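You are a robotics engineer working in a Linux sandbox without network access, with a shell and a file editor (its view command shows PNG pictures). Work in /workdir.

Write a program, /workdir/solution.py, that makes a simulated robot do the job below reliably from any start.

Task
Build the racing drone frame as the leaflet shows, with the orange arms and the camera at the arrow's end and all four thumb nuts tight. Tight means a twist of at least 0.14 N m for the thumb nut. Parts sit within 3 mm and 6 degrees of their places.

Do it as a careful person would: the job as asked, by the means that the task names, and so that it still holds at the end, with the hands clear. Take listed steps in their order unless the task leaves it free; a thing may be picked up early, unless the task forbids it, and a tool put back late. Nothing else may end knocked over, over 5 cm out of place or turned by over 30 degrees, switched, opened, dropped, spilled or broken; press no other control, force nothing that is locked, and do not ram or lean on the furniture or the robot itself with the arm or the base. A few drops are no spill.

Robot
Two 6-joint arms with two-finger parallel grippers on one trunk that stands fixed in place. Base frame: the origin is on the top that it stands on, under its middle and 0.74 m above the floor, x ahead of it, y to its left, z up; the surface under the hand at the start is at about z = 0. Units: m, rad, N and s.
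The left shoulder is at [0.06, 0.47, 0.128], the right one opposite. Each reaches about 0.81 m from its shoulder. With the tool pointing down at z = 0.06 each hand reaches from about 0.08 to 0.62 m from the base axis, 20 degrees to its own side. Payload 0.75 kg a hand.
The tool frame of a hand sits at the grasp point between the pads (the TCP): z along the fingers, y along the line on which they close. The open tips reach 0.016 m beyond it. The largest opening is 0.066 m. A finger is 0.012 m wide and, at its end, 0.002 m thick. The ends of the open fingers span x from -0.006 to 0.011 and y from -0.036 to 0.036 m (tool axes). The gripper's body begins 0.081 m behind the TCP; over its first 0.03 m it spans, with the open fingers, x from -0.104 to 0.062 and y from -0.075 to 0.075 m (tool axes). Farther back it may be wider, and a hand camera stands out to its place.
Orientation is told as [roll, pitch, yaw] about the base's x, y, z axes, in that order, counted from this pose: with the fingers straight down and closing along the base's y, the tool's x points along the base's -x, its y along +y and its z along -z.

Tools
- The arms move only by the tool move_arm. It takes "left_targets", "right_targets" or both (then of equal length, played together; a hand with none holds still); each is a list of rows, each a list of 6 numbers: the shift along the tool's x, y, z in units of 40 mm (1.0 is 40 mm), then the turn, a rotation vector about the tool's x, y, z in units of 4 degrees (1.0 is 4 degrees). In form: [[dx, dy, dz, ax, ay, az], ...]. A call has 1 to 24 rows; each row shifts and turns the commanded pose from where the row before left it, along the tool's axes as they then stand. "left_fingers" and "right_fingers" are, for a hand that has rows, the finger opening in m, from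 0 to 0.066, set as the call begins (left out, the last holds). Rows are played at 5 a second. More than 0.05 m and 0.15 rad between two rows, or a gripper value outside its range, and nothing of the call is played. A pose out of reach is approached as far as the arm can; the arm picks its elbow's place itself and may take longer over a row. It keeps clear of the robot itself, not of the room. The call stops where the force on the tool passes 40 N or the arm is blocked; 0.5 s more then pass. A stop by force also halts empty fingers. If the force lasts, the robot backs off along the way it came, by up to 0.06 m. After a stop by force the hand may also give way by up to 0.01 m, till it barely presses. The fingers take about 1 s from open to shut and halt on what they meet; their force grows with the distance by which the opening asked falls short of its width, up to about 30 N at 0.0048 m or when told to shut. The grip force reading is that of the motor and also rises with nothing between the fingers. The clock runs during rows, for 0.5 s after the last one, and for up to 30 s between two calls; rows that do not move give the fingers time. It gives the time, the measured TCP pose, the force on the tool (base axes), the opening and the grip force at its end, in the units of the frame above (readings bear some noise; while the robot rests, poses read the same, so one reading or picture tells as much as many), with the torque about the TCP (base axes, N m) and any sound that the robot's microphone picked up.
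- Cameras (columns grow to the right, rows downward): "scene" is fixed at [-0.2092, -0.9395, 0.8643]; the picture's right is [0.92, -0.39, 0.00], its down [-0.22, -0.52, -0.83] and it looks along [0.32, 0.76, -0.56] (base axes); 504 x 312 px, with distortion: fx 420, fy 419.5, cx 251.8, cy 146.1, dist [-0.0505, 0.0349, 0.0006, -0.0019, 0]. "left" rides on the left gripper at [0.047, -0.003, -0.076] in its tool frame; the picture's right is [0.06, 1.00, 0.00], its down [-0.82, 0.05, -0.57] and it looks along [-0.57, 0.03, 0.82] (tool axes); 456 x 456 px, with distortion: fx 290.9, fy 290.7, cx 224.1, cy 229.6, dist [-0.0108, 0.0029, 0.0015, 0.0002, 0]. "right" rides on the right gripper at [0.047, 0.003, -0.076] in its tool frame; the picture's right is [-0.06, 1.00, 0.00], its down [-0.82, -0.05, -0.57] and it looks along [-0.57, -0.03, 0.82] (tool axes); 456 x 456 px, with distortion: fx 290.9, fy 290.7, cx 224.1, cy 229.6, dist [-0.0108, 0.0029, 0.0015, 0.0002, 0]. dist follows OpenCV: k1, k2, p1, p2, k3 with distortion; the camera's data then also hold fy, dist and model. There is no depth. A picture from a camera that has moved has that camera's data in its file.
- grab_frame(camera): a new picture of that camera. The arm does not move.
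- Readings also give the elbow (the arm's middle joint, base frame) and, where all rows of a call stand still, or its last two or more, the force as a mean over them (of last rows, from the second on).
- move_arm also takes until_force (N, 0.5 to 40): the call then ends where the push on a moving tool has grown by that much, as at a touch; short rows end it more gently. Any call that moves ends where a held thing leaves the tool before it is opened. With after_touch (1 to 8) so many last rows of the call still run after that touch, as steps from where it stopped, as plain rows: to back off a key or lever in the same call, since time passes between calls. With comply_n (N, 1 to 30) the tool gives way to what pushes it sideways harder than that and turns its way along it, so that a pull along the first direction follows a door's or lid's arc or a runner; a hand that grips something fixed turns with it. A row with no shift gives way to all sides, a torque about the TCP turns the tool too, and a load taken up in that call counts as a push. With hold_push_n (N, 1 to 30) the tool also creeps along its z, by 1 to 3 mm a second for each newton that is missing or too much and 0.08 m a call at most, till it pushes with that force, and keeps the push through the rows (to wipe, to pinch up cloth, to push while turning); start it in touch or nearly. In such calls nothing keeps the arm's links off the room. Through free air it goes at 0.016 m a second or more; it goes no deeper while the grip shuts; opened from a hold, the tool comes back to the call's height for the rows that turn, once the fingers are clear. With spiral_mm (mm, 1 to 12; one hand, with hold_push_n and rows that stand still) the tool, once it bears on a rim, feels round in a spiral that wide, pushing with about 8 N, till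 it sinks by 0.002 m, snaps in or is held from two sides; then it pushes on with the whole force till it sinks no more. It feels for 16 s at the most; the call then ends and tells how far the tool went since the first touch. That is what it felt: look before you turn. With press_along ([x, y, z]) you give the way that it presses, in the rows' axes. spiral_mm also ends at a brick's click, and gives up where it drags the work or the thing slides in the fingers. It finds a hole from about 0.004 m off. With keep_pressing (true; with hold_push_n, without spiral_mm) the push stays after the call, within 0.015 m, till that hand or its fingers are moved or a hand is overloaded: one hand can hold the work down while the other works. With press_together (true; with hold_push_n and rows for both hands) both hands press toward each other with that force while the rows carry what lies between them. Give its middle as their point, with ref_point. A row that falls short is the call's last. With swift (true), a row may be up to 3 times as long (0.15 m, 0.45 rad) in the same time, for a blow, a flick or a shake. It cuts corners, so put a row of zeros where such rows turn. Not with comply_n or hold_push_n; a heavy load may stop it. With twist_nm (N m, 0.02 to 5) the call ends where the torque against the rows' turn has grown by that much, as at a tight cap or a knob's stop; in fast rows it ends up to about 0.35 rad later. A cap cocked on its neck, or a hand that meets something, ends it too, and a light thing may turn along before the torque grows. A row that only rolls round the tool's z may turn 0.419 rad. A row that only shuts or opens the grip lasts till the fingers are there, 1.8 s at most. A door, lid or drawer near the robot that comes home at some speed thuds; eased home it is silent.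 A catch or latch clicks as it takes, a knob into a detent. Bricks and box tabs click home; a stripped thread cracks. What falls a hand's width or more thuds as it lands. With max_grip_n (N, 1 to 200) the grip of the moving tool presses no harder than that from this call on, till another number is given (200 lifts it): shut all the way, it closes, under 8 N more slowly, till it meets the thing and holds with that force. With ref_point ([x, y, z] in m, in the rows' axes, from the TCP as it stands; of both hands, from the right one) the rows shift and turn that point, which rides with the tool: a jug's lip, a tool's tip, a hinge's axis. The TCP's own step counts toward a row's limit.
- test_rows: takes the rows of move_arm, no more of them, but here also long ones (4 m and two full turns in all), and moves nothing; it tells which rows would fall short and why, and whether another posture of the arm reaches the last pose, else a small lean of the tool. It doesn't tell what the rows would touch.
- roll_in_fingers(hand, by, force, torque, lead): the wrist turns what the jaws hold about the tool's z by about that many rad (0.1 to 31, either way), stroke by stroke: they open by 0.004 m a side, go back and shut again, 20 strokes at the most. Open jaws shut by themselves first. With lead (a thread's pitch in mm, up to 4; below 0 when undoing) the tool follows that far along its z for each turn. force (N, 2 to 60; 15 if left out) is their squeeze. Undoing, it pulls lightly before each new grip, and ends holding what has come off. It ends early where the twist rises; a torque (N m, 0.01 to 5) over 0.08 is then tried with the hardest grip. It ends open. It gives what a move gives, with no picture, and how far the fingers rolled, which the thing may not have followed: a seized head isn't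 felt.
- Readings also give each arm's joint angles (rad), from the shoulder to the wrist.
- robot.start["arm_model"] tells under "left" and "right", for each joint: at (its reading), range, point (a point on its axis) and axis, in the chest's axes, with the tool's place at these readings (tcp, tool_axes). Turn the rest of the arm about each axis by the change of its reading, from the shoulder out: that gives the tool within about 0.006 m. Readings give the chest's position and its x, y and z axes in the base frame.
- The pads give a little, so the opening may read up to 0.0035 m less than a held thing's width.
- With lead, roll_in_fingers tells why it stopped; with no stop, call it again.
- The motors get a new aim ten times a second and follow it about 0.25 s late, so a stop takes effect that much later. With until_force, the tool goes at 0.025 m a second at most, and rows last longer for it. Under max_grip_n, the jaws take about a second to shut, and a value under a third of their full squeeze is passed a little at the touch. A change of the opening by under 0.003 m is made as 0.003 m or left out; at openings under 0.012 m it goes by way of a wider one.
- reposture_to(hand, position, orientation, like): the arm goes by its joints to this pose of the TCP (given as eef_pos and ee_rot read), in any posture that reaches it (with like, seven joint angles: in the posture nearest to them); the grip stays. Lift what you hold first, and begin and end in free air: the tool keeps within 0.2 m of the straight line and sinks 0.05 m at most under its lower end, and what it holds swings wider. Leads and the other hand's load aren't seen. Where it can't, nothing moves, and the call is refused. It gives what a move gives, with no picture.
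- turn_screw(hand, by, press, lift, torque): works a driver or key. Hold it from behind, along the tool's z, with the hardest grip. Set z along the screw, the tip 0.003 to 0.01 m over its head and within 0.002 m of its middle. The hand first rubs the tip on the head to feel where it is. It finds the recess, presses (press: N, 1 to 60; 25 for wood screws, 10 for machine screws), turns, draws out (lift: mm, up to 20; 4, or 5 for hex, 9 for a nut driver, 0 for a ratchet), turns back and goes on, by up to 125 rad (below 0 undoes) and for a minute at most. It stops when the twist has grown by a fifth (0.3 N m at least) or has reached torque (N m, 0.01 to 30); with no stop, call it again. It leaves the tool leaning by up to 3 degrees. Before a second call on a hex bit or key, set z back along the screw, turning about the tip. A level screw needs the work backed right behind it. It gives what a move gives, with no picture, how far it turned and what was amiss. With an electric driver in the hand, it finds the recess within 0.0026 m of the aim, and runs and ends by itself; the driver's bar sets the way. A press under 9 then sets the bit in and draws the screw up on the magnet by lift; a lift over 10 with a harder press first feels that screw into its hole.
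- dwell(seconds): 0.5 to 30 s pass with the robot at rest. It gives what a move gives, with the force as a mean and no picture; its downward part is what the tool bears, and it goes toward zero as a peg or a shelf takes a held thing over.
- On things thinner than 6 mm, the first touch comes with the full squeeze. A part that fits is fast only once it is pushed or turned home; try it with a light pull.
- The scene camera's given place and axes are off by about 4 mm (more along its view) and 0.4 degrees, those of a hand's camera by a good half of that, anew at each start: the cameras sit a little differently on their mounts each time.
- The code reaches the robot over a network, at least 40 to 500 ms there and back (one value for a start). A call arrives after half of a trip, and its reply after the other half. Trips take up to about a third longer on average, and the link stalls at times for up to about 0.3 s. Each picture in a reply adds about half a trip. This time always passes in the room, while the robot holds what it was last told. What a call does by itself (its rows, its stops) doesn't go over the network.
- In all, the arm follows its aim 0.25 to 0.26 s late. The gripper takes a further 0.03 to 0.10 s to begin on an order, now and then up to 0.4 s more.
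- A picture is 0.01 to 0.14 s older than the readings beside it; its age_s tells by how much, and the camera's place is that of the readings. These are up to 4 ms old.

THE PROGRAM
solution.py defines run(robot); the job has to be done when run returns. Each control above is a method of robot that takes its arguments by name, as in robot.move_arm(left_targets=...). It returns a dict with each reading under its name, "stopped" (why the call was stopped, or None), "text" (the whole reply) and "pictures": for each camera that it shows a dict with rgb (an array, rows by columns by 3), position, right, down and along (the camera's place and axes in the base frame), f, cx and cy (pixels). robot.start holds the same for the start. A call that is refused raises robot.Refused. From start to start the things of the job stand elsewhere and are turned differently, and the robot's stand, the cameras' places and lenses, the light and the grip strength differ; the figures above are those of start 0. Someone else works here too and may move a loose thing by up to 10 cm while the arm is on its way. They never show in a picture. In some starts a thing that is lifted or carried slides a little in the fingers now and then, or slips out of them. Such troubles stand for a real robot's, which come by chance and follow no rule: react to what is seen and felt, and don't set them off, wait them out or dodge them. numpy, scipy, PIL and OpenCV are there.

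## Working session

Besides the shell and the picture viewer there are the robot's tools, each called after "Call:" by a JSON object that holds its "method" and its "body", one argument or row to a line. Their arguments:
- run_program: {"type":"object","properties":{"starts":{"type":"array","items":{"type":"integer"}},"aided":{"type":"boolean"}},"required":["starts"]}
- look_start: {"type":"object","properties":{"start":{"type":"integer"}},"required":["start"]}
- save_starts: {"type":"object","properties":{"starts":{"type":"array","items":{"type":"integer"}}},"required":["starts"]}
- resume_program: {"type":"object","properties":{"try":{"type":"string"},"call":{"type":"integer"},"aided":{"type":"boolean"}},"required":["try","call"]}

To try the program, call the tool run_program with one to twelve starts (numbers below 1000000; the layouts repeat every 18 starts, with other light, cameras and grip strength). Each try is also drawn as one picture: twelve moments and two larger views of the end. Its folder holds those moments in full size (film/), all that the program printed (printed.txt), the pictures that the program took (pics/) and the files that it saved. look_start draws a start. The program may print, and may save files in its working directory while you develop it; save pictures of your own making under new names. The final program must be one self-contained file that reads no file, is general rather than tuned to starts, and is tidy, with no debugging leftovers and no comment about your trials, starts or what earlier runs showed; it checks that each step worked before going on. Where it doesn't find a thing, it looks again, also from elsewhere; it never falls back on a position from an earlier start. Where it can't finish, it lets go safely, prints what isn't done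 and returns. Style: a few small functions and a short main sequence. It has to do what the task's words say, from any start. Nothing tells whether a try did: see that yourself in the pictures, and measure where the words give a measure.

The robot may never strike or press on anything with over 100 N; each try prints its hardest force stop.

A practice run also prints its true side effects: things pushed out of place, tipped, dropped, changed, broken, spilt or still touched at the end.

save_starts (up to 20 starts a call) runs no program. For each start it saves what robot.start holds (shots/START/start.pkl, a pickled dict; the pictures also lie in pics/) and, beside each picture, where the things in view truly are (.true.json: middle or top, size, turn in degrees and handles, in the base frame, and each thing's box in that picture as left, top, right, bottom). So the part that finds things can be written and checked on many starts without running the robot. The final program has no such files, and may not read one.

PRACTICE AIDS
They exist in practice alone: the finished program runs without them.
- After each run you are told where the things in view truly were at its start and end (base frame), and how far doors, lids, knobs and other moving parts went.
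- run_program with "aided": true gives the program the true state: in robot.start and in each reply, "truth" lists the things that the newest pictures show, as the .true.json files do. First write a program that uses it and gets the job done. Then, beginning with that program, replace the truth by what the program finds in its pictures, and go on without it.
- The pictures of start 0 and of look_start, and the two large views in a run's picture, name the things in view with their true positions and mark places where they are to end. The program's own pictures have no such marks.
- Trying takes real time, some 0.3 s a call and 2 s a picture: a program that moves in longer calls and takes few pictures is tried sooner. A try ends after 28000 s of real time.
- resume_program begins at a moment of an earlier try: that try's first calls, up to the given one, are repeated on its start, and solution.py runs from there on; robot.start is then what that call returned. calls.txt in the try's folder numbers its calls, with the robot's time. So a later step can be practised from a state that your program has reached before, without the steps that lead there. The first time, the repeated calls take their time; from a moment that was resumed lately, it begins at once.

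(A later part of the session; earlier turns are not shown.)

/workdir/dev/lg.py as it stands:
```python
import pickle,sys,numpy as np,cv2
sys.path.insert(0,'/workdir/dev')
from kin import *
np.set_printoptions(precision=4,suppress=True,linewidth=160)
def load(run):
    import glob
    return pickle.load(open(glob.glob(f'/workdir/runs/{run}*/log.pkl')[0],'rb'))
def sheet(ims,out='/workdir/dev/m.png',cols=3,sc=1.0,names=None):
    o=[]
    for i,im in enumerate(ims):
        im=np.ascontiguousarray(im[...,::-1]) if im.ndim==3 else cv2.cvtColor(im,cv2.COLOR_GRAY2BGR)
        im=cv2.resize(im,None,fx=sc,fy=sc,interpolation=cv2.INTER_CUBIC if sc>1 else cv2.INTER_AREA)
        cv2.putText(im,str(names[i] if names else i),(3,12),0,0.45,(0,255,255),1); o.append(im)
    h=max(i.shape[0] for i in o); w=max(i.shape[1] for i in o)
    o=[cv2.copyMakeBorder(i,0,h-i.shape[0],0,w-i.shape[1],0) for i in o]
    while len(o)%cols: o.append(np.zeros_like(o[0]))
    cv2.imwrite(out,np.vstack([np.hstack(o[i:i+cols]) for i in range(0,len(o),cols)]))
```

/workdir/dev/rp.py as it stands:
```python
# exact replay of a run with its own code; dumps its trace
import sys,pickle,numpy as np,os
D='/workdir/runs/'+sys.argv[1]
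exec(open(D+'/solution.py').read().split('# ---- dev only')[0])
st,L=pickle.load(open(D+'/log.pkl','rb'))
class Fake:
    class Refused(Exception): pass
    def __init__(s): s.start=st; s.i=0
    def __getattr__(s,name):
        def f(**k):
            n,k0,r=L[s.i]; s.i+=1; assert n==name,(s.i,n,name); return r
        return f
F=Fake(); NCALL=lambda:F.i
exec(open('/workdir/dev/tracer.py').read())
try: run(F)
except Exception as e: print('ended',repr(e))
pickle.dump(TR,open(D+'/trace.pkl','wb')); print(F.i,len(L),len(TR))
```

View /workdir/runs/022_start111/film.png

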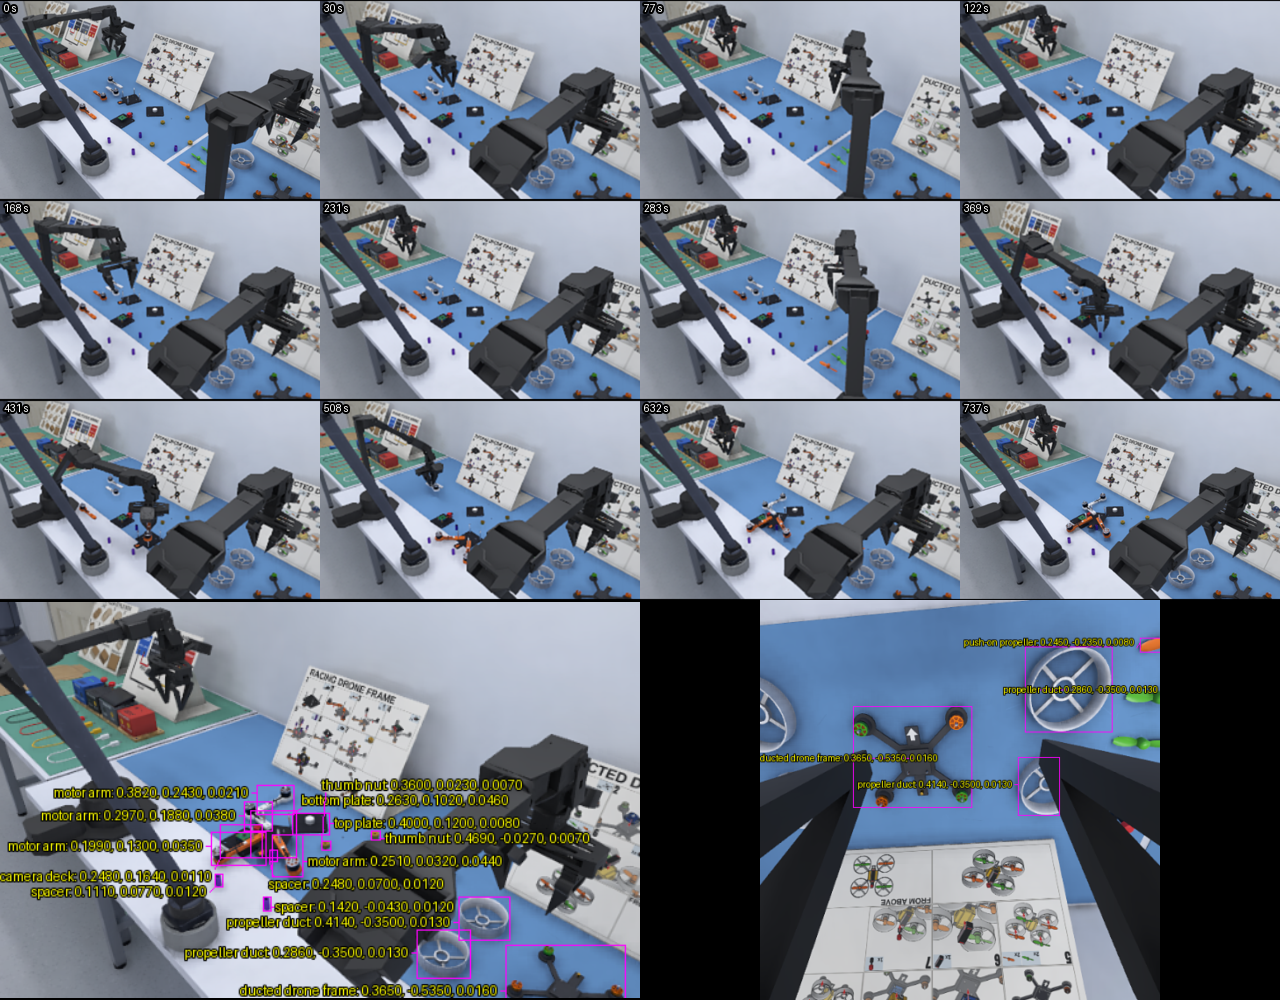

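```bash
cd /workdir; grep -v "scan" runs/022_start111/events.txt | sed -n '110,136p;154,175p' | cut -c1-170; cat dev/tt.py | head -20; cd dev; python tt.py 022_start111 "bottom plate" 230 310
```

```text
 207 > pick  plan(white arm#4 left at (354.9 461.2 0.7|-0.04 -0.03 -1.65) grasp (29.0 0.0 17.5|0.00 3.14 0.00) goal (271.4 16.1 4.7|0.00 0.00 0.80))
 209      see l white arm#4 0.984 moved 2.1 0.2 1.7|-2 -14 4
 211      see l white arm#4 0.905 moved 0.1 -0.1 0.4|4 -5 -1
 216      settle 4 1.885
 219      see l white arm#4 0.825 moved 0.6 0.0 -0.6|7 -14 -4
 219 > mount  plan(white arm#4 left at (358.2 461.6 26.6|-0.04 -0.05 -1.64) grasp (29.0 0.0 17.5|0.00 3.14 0.00) goal (271.3 16.4 4.8|0.00 0.00 0.80))
 221      see l white arm#4 0.819 moved 0.3 0.1 -1.2|18 -9 0
 221 > thread_on  left white arm#4 (-32.0 -32.0 4.0|-0.00 -0.00 -2.36)
 223      see l white arm#4 0.809 moved 0.0 0.0 0.0|3 0 1
 223      see l bottom plate#0 0.961 moved -0.5 -0.3 0.2|1 1 0
 226      see l white arm#4 0.787 moved 0.0 0.0 0.0|-0 -0 0
 226      see l bottom plate#0 1.000 moved 0.1 0.1 0.1|1 -1 -0
 234      see l white arm#4 0.771 moved 0.0 0.0 -0.0|1 -0 0
 234      see l bottom plate#0 0.876 moved 0.3 0.5 0.1|1 2 -5
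 234 < thread_on left white arm#4 (-32.0 -32.0 4.0|-0.00 -0.00 -2.36) = True
 234 > press_home  left white arm#4 (-32.0 -32.0 4.0|-0.00 -0.00 -2.36)
 234      offset white arm#4 [ 0.06 -0.61 40.53 -0.01  0.    0.  ]
 236      see l white arm#4 0.790 moved 0.0 0.0 -0.0|0 -0 0
 236      see l bottom plate#0 0.940 moved -0.6 0.6 1.5|4 -2 -12
 240      SURPRISE white arm#4
 240      see l white arm#4 0.818 moved 0.0 -0.1 0.4|-5 -14 3
 240      see l bottom plate#0 0.951 moved -0.4 0.9 1.2|4 -1 -16
 240      offset white arm#4 [-0.29 -0.42  0.17 -0.01 -0.02  0.02]
 240 > let_go  left white arm#4 bottom plate#0 (-32.0 -32.0 4.0|-0.00 -0.00 -2.36) [1.   0.6  1.   0.02 0.03 0.03]
 243      see l white arm#4 0.936 moved -0.2 -0.4 -0.2|3 -24 14
 243 > fit_part  white arm (-32.0 32.0 4.0|0.00 0.00 2.36)
 243 > park  [white arm#3]
 277 > let_go  left white arm#3 None (345.0 275.0 1.0|0.00 -0.04 0.00) [2.4  2.4  0.2  0.   0.   0.04]
 280      see l white arm#3 0.950 moved -0.3 -1.1 0.8|-10 -15 -0
 280 > pick  plan(white arm#3 left at (346.9 274.4 1.0|-0.00 -0.04 -0.00) grasp (29.0 0.0 17.5|0.00 3.14 0.00) goal (272.3 -49.9 4.9|-0.00 0.00 -0.80))
 283      see l white arm#3 0.966 moved 1.0 -0.2 -0.7|-3 -12 -3
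 285      see l white arm#3 0.918 moved 0.6 0.1 0.2|-1 -4 1
 288      settle 2 0.551
 291      see l white arm#3 0.750 moved 0.9 -0.1 -0.9|3 9 10
 291 > mount  plan(white arm#3 left at (348.1 275.1 23.8|0.01 -0.03 0.00) grasp (29.0 0.0 17.5|0.00 3.14 0.00) goal (272.3 -50.0 4.9|-0.00 0.00 -0.80))
 293      see l white arm#3 0.794 moved 0.2 -0.0 -0.7|-5 -19 -0
 293 > thread_on  left white arm#3 (-32.0 32.0 4.0|0.00 0.00 2.36)
 295      see l white arm#3 0.727 moved 0.0 0.0 0.1|-1 4 -1
 295      see l bottom plate#0 0.921 moved -6.8 11.0 4.7|47 25 -6
 295      SURPRISE white arm#4
 295      SURPRISE bottom plate#0
 298      see l white arm#3 0.745 moved -0.0 0.0 0.1|-1 4 -0
 298      SURPRISE bottom plate#0
 298      see l bottom plate#0 1.000 moved 5.5 -8.7 -0.1|-1 -1 2
 306      see l white arm#3 0.793 moved 0.0 0.0 0.0|-0 2 -0
 306      see l bottom plate#0 0.915 moved -0.7 0.5 -0.9|-9 4 -3
 306 < thread_on left white arm#3 (-32.0 32.0 4.0|0.00 0.00 2.36) = True
 306 > press_home  left white arm#3 (-32.0 32.0 4.0|0.00 0.00 2.36)
 306      offset white arm#3 [-1.29  0.58 37.37 -0.01  0.    0.01]
# true poses of a kind at pictures: tt.py RUN kind lo hi
from eng import *
run,kind,lo,hi=sys.argv[1:]; st,L=load(run); last=None
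for i in range(int(lo),int(hi)):
    n,k,r=L[i]
    if n=='grab_frame':
        s=' | '.join('%s %s yaw %s tilt %s z %s'%(t['name'][:6],(np.array(t['centre'][:2])*1e3).round(),t['yaw'],t['tilt'],(np.array(t['foot_top_z'])*1e3).round()) for t in r['truth'] if any(x in t['name'] for x in kind.split(',')))
        if s!=last: print(i+1,s)
        last=s
234 bottom [225. -22.] yaw -90.0 tilt 0 z [ 0. 50.]
236 bottom [226. -22.] yaw -91.0 tilt 0 z [ 0. 50.]
240 bottom [226. -23.] yaw -92.0 tilt 0 z [ 0. 50.]
308 bottom [226. -22.] yaw -92.0 tilt 2 z [ 0. 55.]
310 bottom [263. 102.] yaw -62.0 tilt 5 z [16. 77.]
```

```bash
cd /workdir; grep -v "scan" runs/022_start111/events.txt | sed -n '176,190p' | cut -c1-170; cd dev; cat > t15.py <<'E'
from eng import *
st,L=load('022_start111')
for i in range(278,312):
    n,k,r=L[i]
    if n=='move_arm':
        print(i+1,np.array(r['left_eef_pos'])*1e3,np.array(r['left_ee_rot']),r['left_force'],r['left_grip_width'],len(k['left_targets']),r.get('sound',''), r['text'][-80:] if 'sound' in r['text'] or 'heard' in r['text'] else '')
    else:
        print('   pic',i+1,[(t['name'][:6],(np.array(t['centre'])*1e3).round().tolist(),t['yaw'],t['tilt']) for t in r['truth'] if 'arm' in t['name'] or 'bottom' in t['name']])
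ids=(242,292,294,297,305,307,309)
sheet([L[i][2]['pictures']['left']['rgb'] for i in ids],out='m.png',cols=4,sc=1,names=[i+1 for i in ids])
E
python t15.py | cut -c1-260
```

```text
 308      SURPRISE white arm#3
 308      see l white arm#3 0.458 moved -3.0 0.9 7.8|-0 341 -22
 308      see l bottom plate#0 0.439 moved -0.0 0.0 -0.0|-0 0 0
 308 ! press_home the bottom plate is not where it should be
 308 ! mount the bottom plate is not where it should be
 308 ! fit_part the bottom plate is not where it should be
 308 > free_hands 
 308 > put  left white arm#3 (345.0 250.0 1.0|0.00 -0.04 0.00)
 310      SURPRISE white arm#3
 310      see l white arm#3 0.740 moved 1.1 -0.7 5.4|8 111 16
 312 > let_go  left white arm#3 None (345.0 250.0 1.0|0.00 -0.04 0.00) [2.4  2.4  0.2  0.   0.   0.04]
 315      see l white arm#3 0.809 moved -0.3 -0.6 0.4|4 -13 -3
 320 seek right (237.9 -11.4 189.8|0.01 -2.89 0.01) lost: [bottom plate#0] found: []
 322 seek right (236.9 -13.1 185.8|2.10 -2.05 0.28) lost: [bottom plate#0] found: []
 325 seek right (234.8 -9.3 184.3|-2.12 -2.05 -0.27) lost: [bottom plate#0] found: []
279 [377.2 267.9  64.9] [ 0.054  0.04  -3.128] [-0.2, 1.1, -7.1] 0.0238 2  
   pic 280 [('bottom', [226.0, -23.0, 25.0], -92.0, 0), ('motor ', [185.0, 34.0, 23.0], 136.0, 0), ('motor ', [185.0, -79.0, 23.0], -135.0, 0), ('motor ', [299.0, 32.0, 23.0], 45.0, 0), ('motor ', [385.0, 269.0, 21.0], -1.0, 3)]
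281 [372.  265.9  91.9] [-0.077 -0.031  0.019] [10.7, -7.2, 0.2] 0.0658 24  
282 [372.1 266.3  91.7] [-0.075 -0.032  0.026] [1.7, -0.9, 1.6] 0.0658 1  
   pic 283 [('bottom', [226.0, -23.0, 25.0], -92.0, 0), ('motor ', [185.0, 34.0, 23.0], 136.0, 0), ('motor ', [185.0, -79.0, 23.0], -135.0, 0), ('motor ', [299.0, 32.0, 23.0], 45.0, 0), ('motor ', [385.0, 269.0, 21.0], -1.0, 3)]
284 [375.6 267.6  50.1] [-0.072 -0.042  0.033] [2.1, -1.7, 4.7] 0.0242 2  
   pic 285 [('bottom', [226.0, -23.0, 25.0], -92.0, 0), ('motor ', [185.0, 34.0, 23.0], 136.0, 0), ('motor ', [185.0, -79.0, 23.0], -135.0, 0), ('motor ', [299.0, 32.0, 23.0], 45.0, 0), ('motor ', [385.0, 269.0, 21.0], -1.0, 3)]
286 [378.1 268.9  26.8] [-0.059 -0.038  0.04 ] [1.7, -0.5, 4.5] 0.0242 1  
287 [377.3 267.2  21.5] [-0.07  -0.04   0.029] [1.3, -2.1, 5.0] 0.0242 1  
288 [377.6 267.8  21.5] [-0.066 -0.041  0.04 ] [2.4, -1.3, -3.0] 0.0242 1  
289 [377.8 268.2  21.6] [-0.065 -0.04   0.042] [1.0, -0.9, 0.0] 0.012 1  
290 [377.3 268.3  44.9] [-0.061 -0.033  0.033] [-1.6, -0.7, -8.6] 0.012 1  
   pic 291 [('bottom', [226.0, -23.0, 25.0], -92.0, 0), ('motor ', [185.0, 34.0, 23.0], 136.0, 0), ('motor ', [185.0, -79.0, 23.0], -135.0, 0), ('motor ', [299.0, 32.0, 23.0], 45.0, 0), ('motor ', [385.0, 269.0, 44.0], -1.0, 3)]
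292 [264.2 -46.1 104.9] [-0.077 -0.01  -0.806] [-8.7, 21.7, -4.9] 0.012 11  
   pic 293 [('bottom', [226.0, -23.0, 25.0], -92.0, 0), ('motor ', [185.0, 34.0, 23.0], 136.0, 0), ('motor ', [185.0, -79.0, 23.0], -135.0, 0), ('motor ', [299.0, 32.0, 23.0], 45.0, 0), ('motor ', [272.0, -51.0, 103.0], -46.0, 1)]
294 [288.2 -69.9  79.6] [-0.075  0.025 -0.843] [-4.5, 9.9, 1.0] 0.012 1  
   pic 295 [('bottom', [226.0, -23.0, 25.0], -92.0, 0), ('motor ', [185.0, 34.0, 23.0], 136.0, 0), ('motor ', [185.0, -79.0, 23.0], -135.0, 0), ('motor ', [299.0, 32.0, 23.0], 45.0, 0), ('motor ', [291.0, -68.0, 66.0], -47.0, 4)]
296 [291.8 -76.7  68.3] [-0.082  0.005 -0.841] [0.9, -1.2, -2.5] 0.012 1  
297 [292.4 -77.7  81.7] [-0.089 -0.017 -0.84 ] [0.4, -1.7, -5.6] 0.012 1  
   pic 298 [('bottom', [226.0, -23.0, 25.0], -92.0, 0), ('motor ', [185.0, 34.0, 23.0], 136.0, 0), ('motor ', [185.0, -79.0, 23.0], -135.0, 0), ('motor ', [299.0, 32.0, 23.0], 45.0, 0), ('motor ', [298.0, -81.0, 83.0], -47.0, 1)]
299 [290.9 -75.9  82.4] [-0.085 -0.016 -0.825] [9.5, -18.9, -0.6] 0.012 1  
300 [290.3 -77.7  87.1] [-0.098 -0.039 -0.831] [11.1, -24.1, 3.3] 0.012 1  
301 [290.  -75.8  85.5] [-0.093 -0.032 -0.826] [11.5, -26.8, 1.5] 0.012 1  
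302 [288.8 -74.4  85.5] [-0.094 -0.029 -0.829] [4.6, -8.4, -3.3] 0.012 1  
303 [287.6 -73.2  88.2] [-0.096 -0.021 -0.831] [4.6, -9.7, 3.8] 0.012 1  
304 [288.3 -72.9  75.8] [-0.091 -0.019 -0.822] [13.2, -28.6, 2.1] 0.012 1  
305 [288.3 -72.9  70.7] [-0.091 -0.018 -0.82 ] [7.8, -20.1, 2.1] 0.012 1  
   pic 306 [('bottom', [226.0, -23.0, 25.0], -92.0, 0), ('motor ', [185.0, 34.0, 23.0], 136.0, 0), ('motor ', [185.0, -79.0, 23.0], -135.0, 0), ('motor ', [299.0, 32.0, 23.0], 45.0, 0), ('motor ', [295.0, -78.0, 68.0], -47.0, 0)]
307 [290.1 -75.3  51.6] [-0.089 -0.035 -0.813] [9.1, -20.2, 13.7] 0.012 1  
   pic 308 [('bottom', [226.0, -22.0, 27.0], -92.0, 2), ('motor ', [185.0, 34.0, 26.0], 136.0, 3), ('motor ', [184.0, -79.0, 24.0], -135.0, 1), ('motor ', [300.0, 33.0, 24.0], 44.0, 2), ('motor ', [299.0, -84.0, 45.0], -47.0, 23)]
309 [371.  242.8  52.5] [-0.096 -0.374  0.084] [1.8, -2.9, 4.4] 0.012 13  
   pic 310 [('bottom', [263.0, 102.0, 46.0], -62.0, 5), ('motor ', [199.0, 130.0, 35.0], 167.0, 14), ('motor ', [251.0, 32.0, 44.0], -108.0, 12), ('motor ', [297.0, 188.0, 38.0], 76.0, 15), ('motor ', [385.0, 238.0, 53.0], -1.0, 3)]
311 [365.9 253.   23.6] [-0.065 -0.449  0.094] [2.3, -0.3, 5.1] 0.012 1  
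312 [367.5 251.5  18. ] [-0.061 -0.462  0.085] [-2.1, 2.7, 5.3] 0.012 1  
```

View /workdir/dev/m.png

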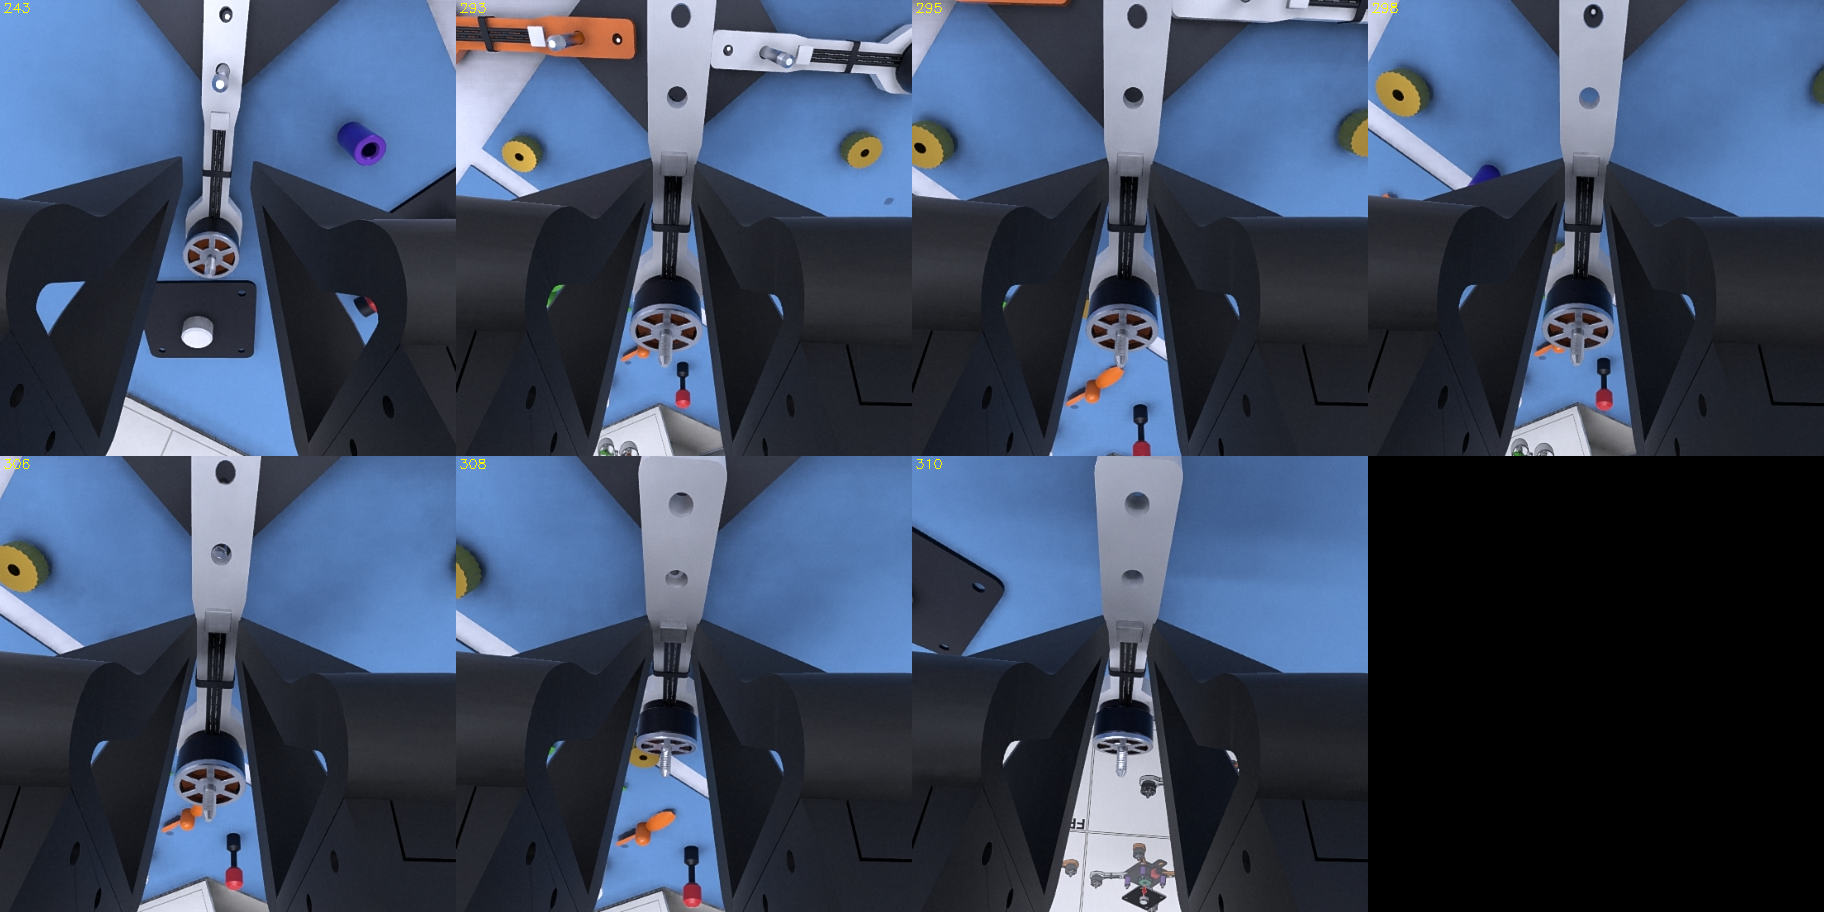

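```bash
cd /workdir; grep -n -B14 -A8 "STOP" runs/022_start110/events.txt | cut -c1-170; echo; grep -B7 "! grip_motor" runs/022_start121/events.txt | cut -c1-170 | head -60; echo;  grep -B6 "! pick\|! mount\|! run_down\|! tighten \|! put" runs/022_start114/events.txt runs/022_start120/events.txt -h | cut -c1-170
```

```text
577- 841 > grip_nut  left thumb nut#12 0.882
578- 844      see l thumb nut#12 0.970 moved 0.2 0.1 0.6|-2 3 -72
579- 845      settle 1 0.438
580- 850 < firm_stroke left thumb nut#12 1.332 0.029 = 0.273
581- 850 > grip_nut  left thumb nut#12 0.882
582- 853      see l thumb nut#12 1.000 moved 0.1 0.0 0.2|0 1 48
583- 854      settle 1 0.688
584- 862 < firm_stroke left thumb nut#12 1.332 0.029 = 0.203
585- 867      see l thumb nut#12 0.969 moved -0.1 -0.5 -0.4|4 2 -25
586- 867 > straighten  0
587- 867 < swing_of 0 = 0.043
588- 867 > grip_motor  right 0 -0.005 (79.2 0.0 28.0|-3.14 0.00 0.00)
589- 872      see r orange arm#2 0.878 moved -3.4 1.5 7.1|0 24 27
590- 872      SURPRISE bottom plate#0
591: 874 STOP stopped in row 1 (right hand): the force on the tool passed its limit at 50 N (the readings are from after the stop); the commanded pose is now the me
592- 874 ! grip_motor stopped in row 1 (right hand): the force on the tool passed its limit at 50 N (the readings are from after the stop); the commanded pose is now the 
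593- 874 ! straighten stopped in row 1 (right hand): the force on the tool passed its limit at 50 N (the readings are from after the stop); the commanded pose is now the 
594- 874 > free_hands 
595- 876 > straighten  0
596- 876 < swing_of 0 = 0.069
597- 876 > grip_motor  right 0 -0.005 (79.2 0.0 28.0|-3.14 0.00 0.00)
598- 878      see r orange arm#2 0.849 moved -0.6 0.5 3.6|-2 4 6
599- 878      SURPRISE bottom plate#0

1079      see r bottom plate#0 0.803 moved 1.4 -0.3 -2.7|-3 -2 -11
1079      see r thumb nut#12 1.000 moved 0.1 -0.1 0.7|1 5 38
1079 < swing_of 2 = 0.015
1079 > tighten  c0 left motor 2 lean 0.65 yaw 0.39 0.015
1079 > grip_motor  right 2 0.015 (86.5 3.0 25.3|0.49 -2.45 0.16)
1083      see r white arm#3 0.804 moved 0.4 -0.6 6.2|3 -4 -2
1088      settle 4 6.594
1088 ! grip_motor the fingers do not get around the motor
1088 ! tighten the fingers do not get around the motor
1088 > free_hands 
1090 < swing_of 1 = 0.026
1090 > tighten  c0 left motor 1 lean 0.80 yaw -0.36 0.026
1090 > grip_motor  right 1 0.026 (87.9 -3.3 24.1|-0.43 -2.31 -0.18)
1093      see r orange arm#2 0.937 moved -1.0 2.9 3.1|6 -5 -6
1098      settle 4 26.578
1098 ! grip_motor the fingers do not get around the motor
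1098 ! tighten the fingers do not get around the motor
1098 > free_hands 
1100 < swing_of 1 = 0.024
1100 > tighten  c0 left motor 1 lean 0.80 yaw -0.36 0.024
1100 > grip_motor  right 1 0.024 (87.9 -3.3 24.1|-0.42 -2.31 -0.18)
1102      see r orange arm#2 0.850 moved 0.4 -0.7 2.9|-0 -1 0
1107      settle 4 16.343
1107 ! grip_motor the fingers do not get around the motor

 720      see r thumb nut#11 0.862 moved 0.0 0.0 -0.0|0 -0 -2
 720 < thread_on right thumb nut#11 (-32.0 32.0 43.0|-0.00 -0.00 2.36) = True
 720 > let_go  right thumb nut#11 bottom plate#0 (-32.0 32.0 47.4|-0.00 -0.00 2.36) [1.   0.6  1.   0.02 0.03 0.03]
 723      see r bottom plate#0 0.080 moved -0.0 0.0 -0.0|0 0 -0
 723      see r thumb nut#11 0.131 moved -0.0 0.0 0.0|0 -0 0
 723 ! let_go the thumb nut is not where it should be
 723 ! mount the thumb nut is not where it should be
--
 723 > free_hands 
 726 seek left (227.2 23.9 189.7|0.00 -2.89 -0.01) lost: [] found: [[thumb nut#11 (176.0 -66.0 13.5|-0.11 0.09 0.47) 0.929]]
 726 > fit_part  thumb nut (-32.0 32.0 43.0|0.00 0.00 2.36)
 726 > park  [thumb nut#11]
 726 > pick  plan(thumb nut#11 right at (176.0 -66.0 13.5|-0.11 0.09 0.47) grasp (-10.2 0.0 15.6|0.00 2.24 0.00) goal (215.1 -145.1 9.7|0.61 1.48 -0.61))
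 729      see r thumb nut#11 0.341 moved 0.0 0.0 0.0|-0 -0 0
 729 ! pick the thumb nut is not where it should be
--
 357 > let_go  left spacer#9 bottom plate#0 (-32.0 -32.0 16.0|0.00 0.00 -2.36) [1.   0.6  1.   0.02 0.03 0.03]
 360      see l bottom plate#0 0.856 moved 0.8 -0.3 0.6|1 -4 2
 360      see l spacer#9 0.920 moved -0.4 0.2 0.5|-7 -24 -1
 360 > fit_part  spacer (-32.0 32.0 16.0|0.00 0.00 2.36)
 360 > pick  plan(spacer#7 left at (431.2 147.5 0.1|-0.00 0.00 -0.37) grasp (0.0 0.0 27.0|0.00 3.14 0.00) goal (249.2 46.1 16.5|-0.00 -0.01 0.80))
 362      see l spacer#7 0.019 moved -0.0 0.0 0.0|-0 -0 0
 362 ! pick the spacer is not where it should be
```

```bash
cd /workdir/dev; cat > pc.py <<'E'
# calls with readings and truth: pc.py RUN lo hi kinds  [also makes a sheet of the pictures]
from eng import *
run,lo,hi,kinds=sys.argv[1:5]; st,L=load(run); ims=[]; names=[]
for i in range(int(lo)-1,int(hi)):
    n,k,r=L[i]
    if n=='move_arm':
        s='left' if 'left_targets' in k else 'right'
        print(i+1,s[0],(np.array(r[s+'_eef_pos'])*1e3).round(1),np.array(r[s+'_ee_rot']).round(2),np.round(r[s+'_force']),r[s+'_grip_width'],len(k[s+'_targets']),'STOP' if r['stopped'] else '')
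    else:
        print('   pic',i+1,' '.join('%s%s y%d t%d'%(t['name'][:3],(np.array(t['centre'])*1e3).round().astype(int).tolist(),t['yaw'],t['tilt']) for t in r['truth'] if any(x in t['name'] for x in kinds.split(','))))
        ims.append(r['pictures'][k['camera']]['rgb']); names.append(i+1)
if ims: sheet(ims[:8],out='m.png',cols=4,sc=1,names=names)
E
export OMP_NUM_THREADS=1 OPENBLAS_NUM_THREADS=1; python pc.py 022_start110 864 884 bottom,arm; cp m.png m2.png; echo; python pc.py 022_start121 1079 1118 bottom; sed -n '/^1107/,/^1125/p' ../runs/022_start121/events.txt | cut -c1-150 | head -20
(for r in 022_start110 022_start121; do python rp.py $r; done > /tmp/rp0.txt 2>&1 &); (for r in 022_start114 022_start115 022_start120; do python rp.py $r; done > /tmp/rp1.txt 2>&1 &)
```

```text
864 l [264.8  37.2 112. ] [-0.06 -0.   -2.92] [-0. -0. -6.] 0.0299 2 
865 r [133.5 -88.4  33.7] [ 0.03  0.66 -2.39] [ 1. -2.  0.] 0.0497 1 
866 r [ 107.7 -112.    72.5] [ 0.03  0.64 -2.38] [-0. 10. -4.] 0.0497 2 
   pic 867 bot[208, 3, 25] y-95 t0 mot[166, -52, 23] y-136 t0 mot[173, 63, 23] y130 t0 mot[285, 53, 23] y41 t0 mot[275, -59, 23] y-51 t0
868 l [246.5 379.5 223.6] [-0.03  0.02 -0.85] [ 6. -3.  1.] 0.0299 24 
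869 l [242.9 470.  249.5] [-0.02  0.04 -0.05] [-4. -1. -6.] 0.0299 7 
870 r [182.  -82.7 139.7] [-0.04 -0.06  1.3 ] [ -4. -11.  -4.] 0.0497 24 
871 r [120.  -75.4 104. ] [0.04 0.04 0.76] [-0.  3.  5.] 0.0497 8 
   pic 872 bot[208, 3, 25] y-95 t0 mot[166, -52, 23] y-136 t0 mot[173, 63, 23] y130 t0 mot[285, 53, 23] y41 t0 mot[275, -59, 23] y-51 t0
873 r [124.8 -75.1  49. ] [0.02 0.02 0.74] [ 1.  1. 23.] 0.0506 2 
874 r [125.6 -75.2  49.6] [0.02 0.01 0.72] [-0. -4.  2.] 0.0495 1 STOP
875 r [123.4 -73.6  49.9] [0.03 0.01 0.72] [-1.  7.  4.] 0.0603 1 
876 r [118.1 -77.  113.6] [0.06 0.03 0.75] [-1. -1. -7.] 0.0607 2 
877 r [127.5 -80.7 106.3] [0.   0.03 0.73] [-0. -0.  1.] 0.0497 3 
   pic 878 bot[209, 3, 25] y-95 t0 mot[166, -52, 23] y-136 t0 mot[173, 63, 23] y130 t0 mot[285, 53, 23] y41 t0 mot[275, -59, 23] y-51 t0
879 r [129.4 -81.6  40.1] [-0.02  0.02  0.72] [1. 3. 5.] 0.0497 2 
880 r [130.4 -81.1  29.3] [-0.02  0.02  0.7 ] [0. 3. 5.] 0.0497 1 
881 r [132.5 -81.9  29.1] [-0.03  0.02  0.7 ] [-2. -7. -4.] 0.0497 1 
882 r [133.5 -79.7  29.7] [-0.02  0.01  0.7 ] [-0.  3. -4.] 0.0497 1 
883 r [134.  -79.9  29.8] [-0.02  0.01  0.7 ] [ 3. 13. -2.] 0.0497 1 
884 r [133.8 -81.7  29.9] [-0.03  0.01  0.7 ] [ 2.  7. -0.] 0.0267 1 

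   pic 1079 bot[224, 8, 25] y80 t0
1080 l [210.1 345.9 194.1] [ 0.2   0.11 -1.8 ] [ 0. -2. -7.] 0.0496 24 
1081 l [264.8 474.7 249.5] [ 0.05 -0.04 -0.05] [-5. -1. -6.] 0.0496 14 
1082 r [ 98.5 -97.1  73.1] [ 0.01  0.69 -2.2 ] [0. 1. 5.] 0.0503 23 
   pic 1083 bot[224, 8, 25] y80 t0
1084 r [116.1 -67.7  36.9] [ 0.02  0.71 -2.19] [-0. -8.  2.] 0.0503 2 
1085 r [119.  -66.8  32.5] [-0.01  0.7  -2.2 ] [-1.  2.  4.] 0.0503 1 
1086 r [116.  -68.4  29.4] [-0.02  0.69 -2.19] [ 0. 10. -6.] 0.0503 1 
1087 r [113.4 -67.8  31.1] [-0.02  0.69 -2.19] [-1. 10. -5.] 0.0503 1 
1088 r [112.5 -68.8  30.1] [-0.02  0.68 -2.19] [-0.  3. -2.] 0.0503 1 
1089 r [111.7 -68.2  30.2] [-0.02  0.69 -2.18] [-1.  7. -2.] 0.0614 1 
1090 r [ 92.5 -95.3  67.7] [-0.05  0.69 -2.2 ] [ 1.  9. -5.] 0.0614 2 
1091 r [ 185.  -122.1  214.2] [ 0.16 -0.44  1.34] [-5. -6. -4.] 0.0503 24 
1092 r [ 311.  -129.2  103.4] [ 0.21  0.94 -1.14] [ 2. -2.  5.] 0.0503 23 
   pic 1093 bot[224, 8, 25] y80 t0
1094 r [302.6 -85.3  53.2] [ 0.15  0.92 -1.2 ] [-6. -7.  3.] 0.0503 2 
1095 r [301.5 -81.9  48. ] [ 0.14  0.92 -1.22] [ -6. -11.  12.] 0.0503 1 
1096 r [301.2 -82.1  47.5] [ 0.11  0.92 -1.25] [ 2. -3. 13.] 0.0496 1 
1097 r [301.2 -82.3  47.2] [ 0.09  0.91 -1.28] [ 6.  0. 13.] 0.0496 1 
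1098 r [300.7 -82.6  46.6] [ 0.06  0.91 -1.32] [ 8.  6. 11.] 0.0488 1 
1099 r [300.7 -82.5  46.8] [ 0.06  0.91 -1.32] [-1. -3. -0.] 0.0603 1 
1100 r [ 304.3 -117.9   78.3] [ 0.17  1.   -1.28] [ 7.  6. -6.] 0.0603 2 
1101 r [ 298.6 -140.    76.2] [ 0.06  0.9  -1.3 ] [-4. -4.  2.] 0.0503 4 
   pic 1102 bot[224, 8, 25] y80 t0
1103 r [290.1 -92.8  43.7] [ 0.05  0.91 -1.3 ] [-7. -6.  3.] 0.0503 2 
1104 r [294.8 -85.3  41.8] [ 0.07  0.91 -1.29] [-7. -6.  4.] 0.0503 1 
1105 r [296.8 -85.5  44.5] [ 0.09  0.9  -1.28] [ 6.  4. -7.] 0.0503 1 
1106 r [295.2 -86.8  41.8] [ 0.06  0.89 -1.3 ] [-4. -4.  4.] 0.0503 1 
1107 r [294.3 -88.2  40.4] [ 0.05  0.88 -1.3 ] [-6. -4.  0.] 0.0503 1 
1108 r [294.2 -88.3  40.3] [ 0.05  0.88 -1.31] [-1. -1. -1.] 0.0611 1 
1109 r [ 303.2 -122.    75.8] [ 0.11  0.92 -1.28] [ 8.  6. -6.] 0.0611 2 
1110 r [ 305.  -144.1   79.4] [ 0.02  0.84 -1.32] [ 2. -1.  5.] 0.0503 4 
   pic 1111 bot[224, 8, 25] y80 t0
1112 r [292.5 -94.7  45. ] [ 0.01  0.86 -1.31] [-5. -7.  2.] 0.0503 2 
1113 r [290.3 -92.3  32.3] [-0.02  0.84 -1.34] [ 1. -0.  4.] 0.0503 1 
1114 r [288.2 -97.3  29. ] [-0.03  0.82 -1.35] [ 8.  6. -6.] 0.0503 1 
1115 r [288.8 -98.5  31.1] [-0.01  0.82 -1.34] [ 4.  4. -6.] 0.0503 1 
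1116 r [288.7 -99.9  29.8] [-0.02  0.81 -1.34] [-7. -5.  2.] 0.0503 1 
1117 r [289.  -99.9  29.7] [-0.02  0.81 -1.34] [-2. -5.  5.] 0.0263 1 
1118 l [245.5  32.6  90.7] [ 0.02 -0.07 -0.05] [-4. 13. -3.] 0.0307 13 
1107      settle 4 16.343
1107 ! grip_motor the fingers do not get around the motor
1107 ! tighten the fingers do not get around the motor
1107 > free_hands 
1109 < swing_of 1 = 0.027
1109 > tighten  c0 left motor 1 lean 0.80 yaw -0.36 0.027
1109 > grip_motor  right 1 0.027 (87.9 -3.3 24.1|-0.43 -2.31 -0.18)
1111      see r orange arm#2 0.860 moved 1.0 0.6 1.0|0 -2 -2
1116      settle 4 0.881
1117 > screw_down  left thumb nut#11 (279.5 -93.3 2.1|-0.01 -0.00 -0.92)
1128 < idle_torque = 0.038
1128 > grip_nut  left thumb nut#11 -0.321
1131      SURPRISE bottom plate#0
1131      see l thumb nut#11 1.000 moved -0.1 0.1 0.0|-3 -1 -64
1135      settle 3 0.714
1143 < firm_stroke left thumb nut#11 0.129 0.038 = 0.037
1143 > grip_nut  left thumb nut#11 -0.321
1146      SURPRISE bottom plate#0
1146      see l thumb nut#11 0.983 moved -0.3 0.2 -0.1|-3 -1 -19
1150      settle 4 1.279
```

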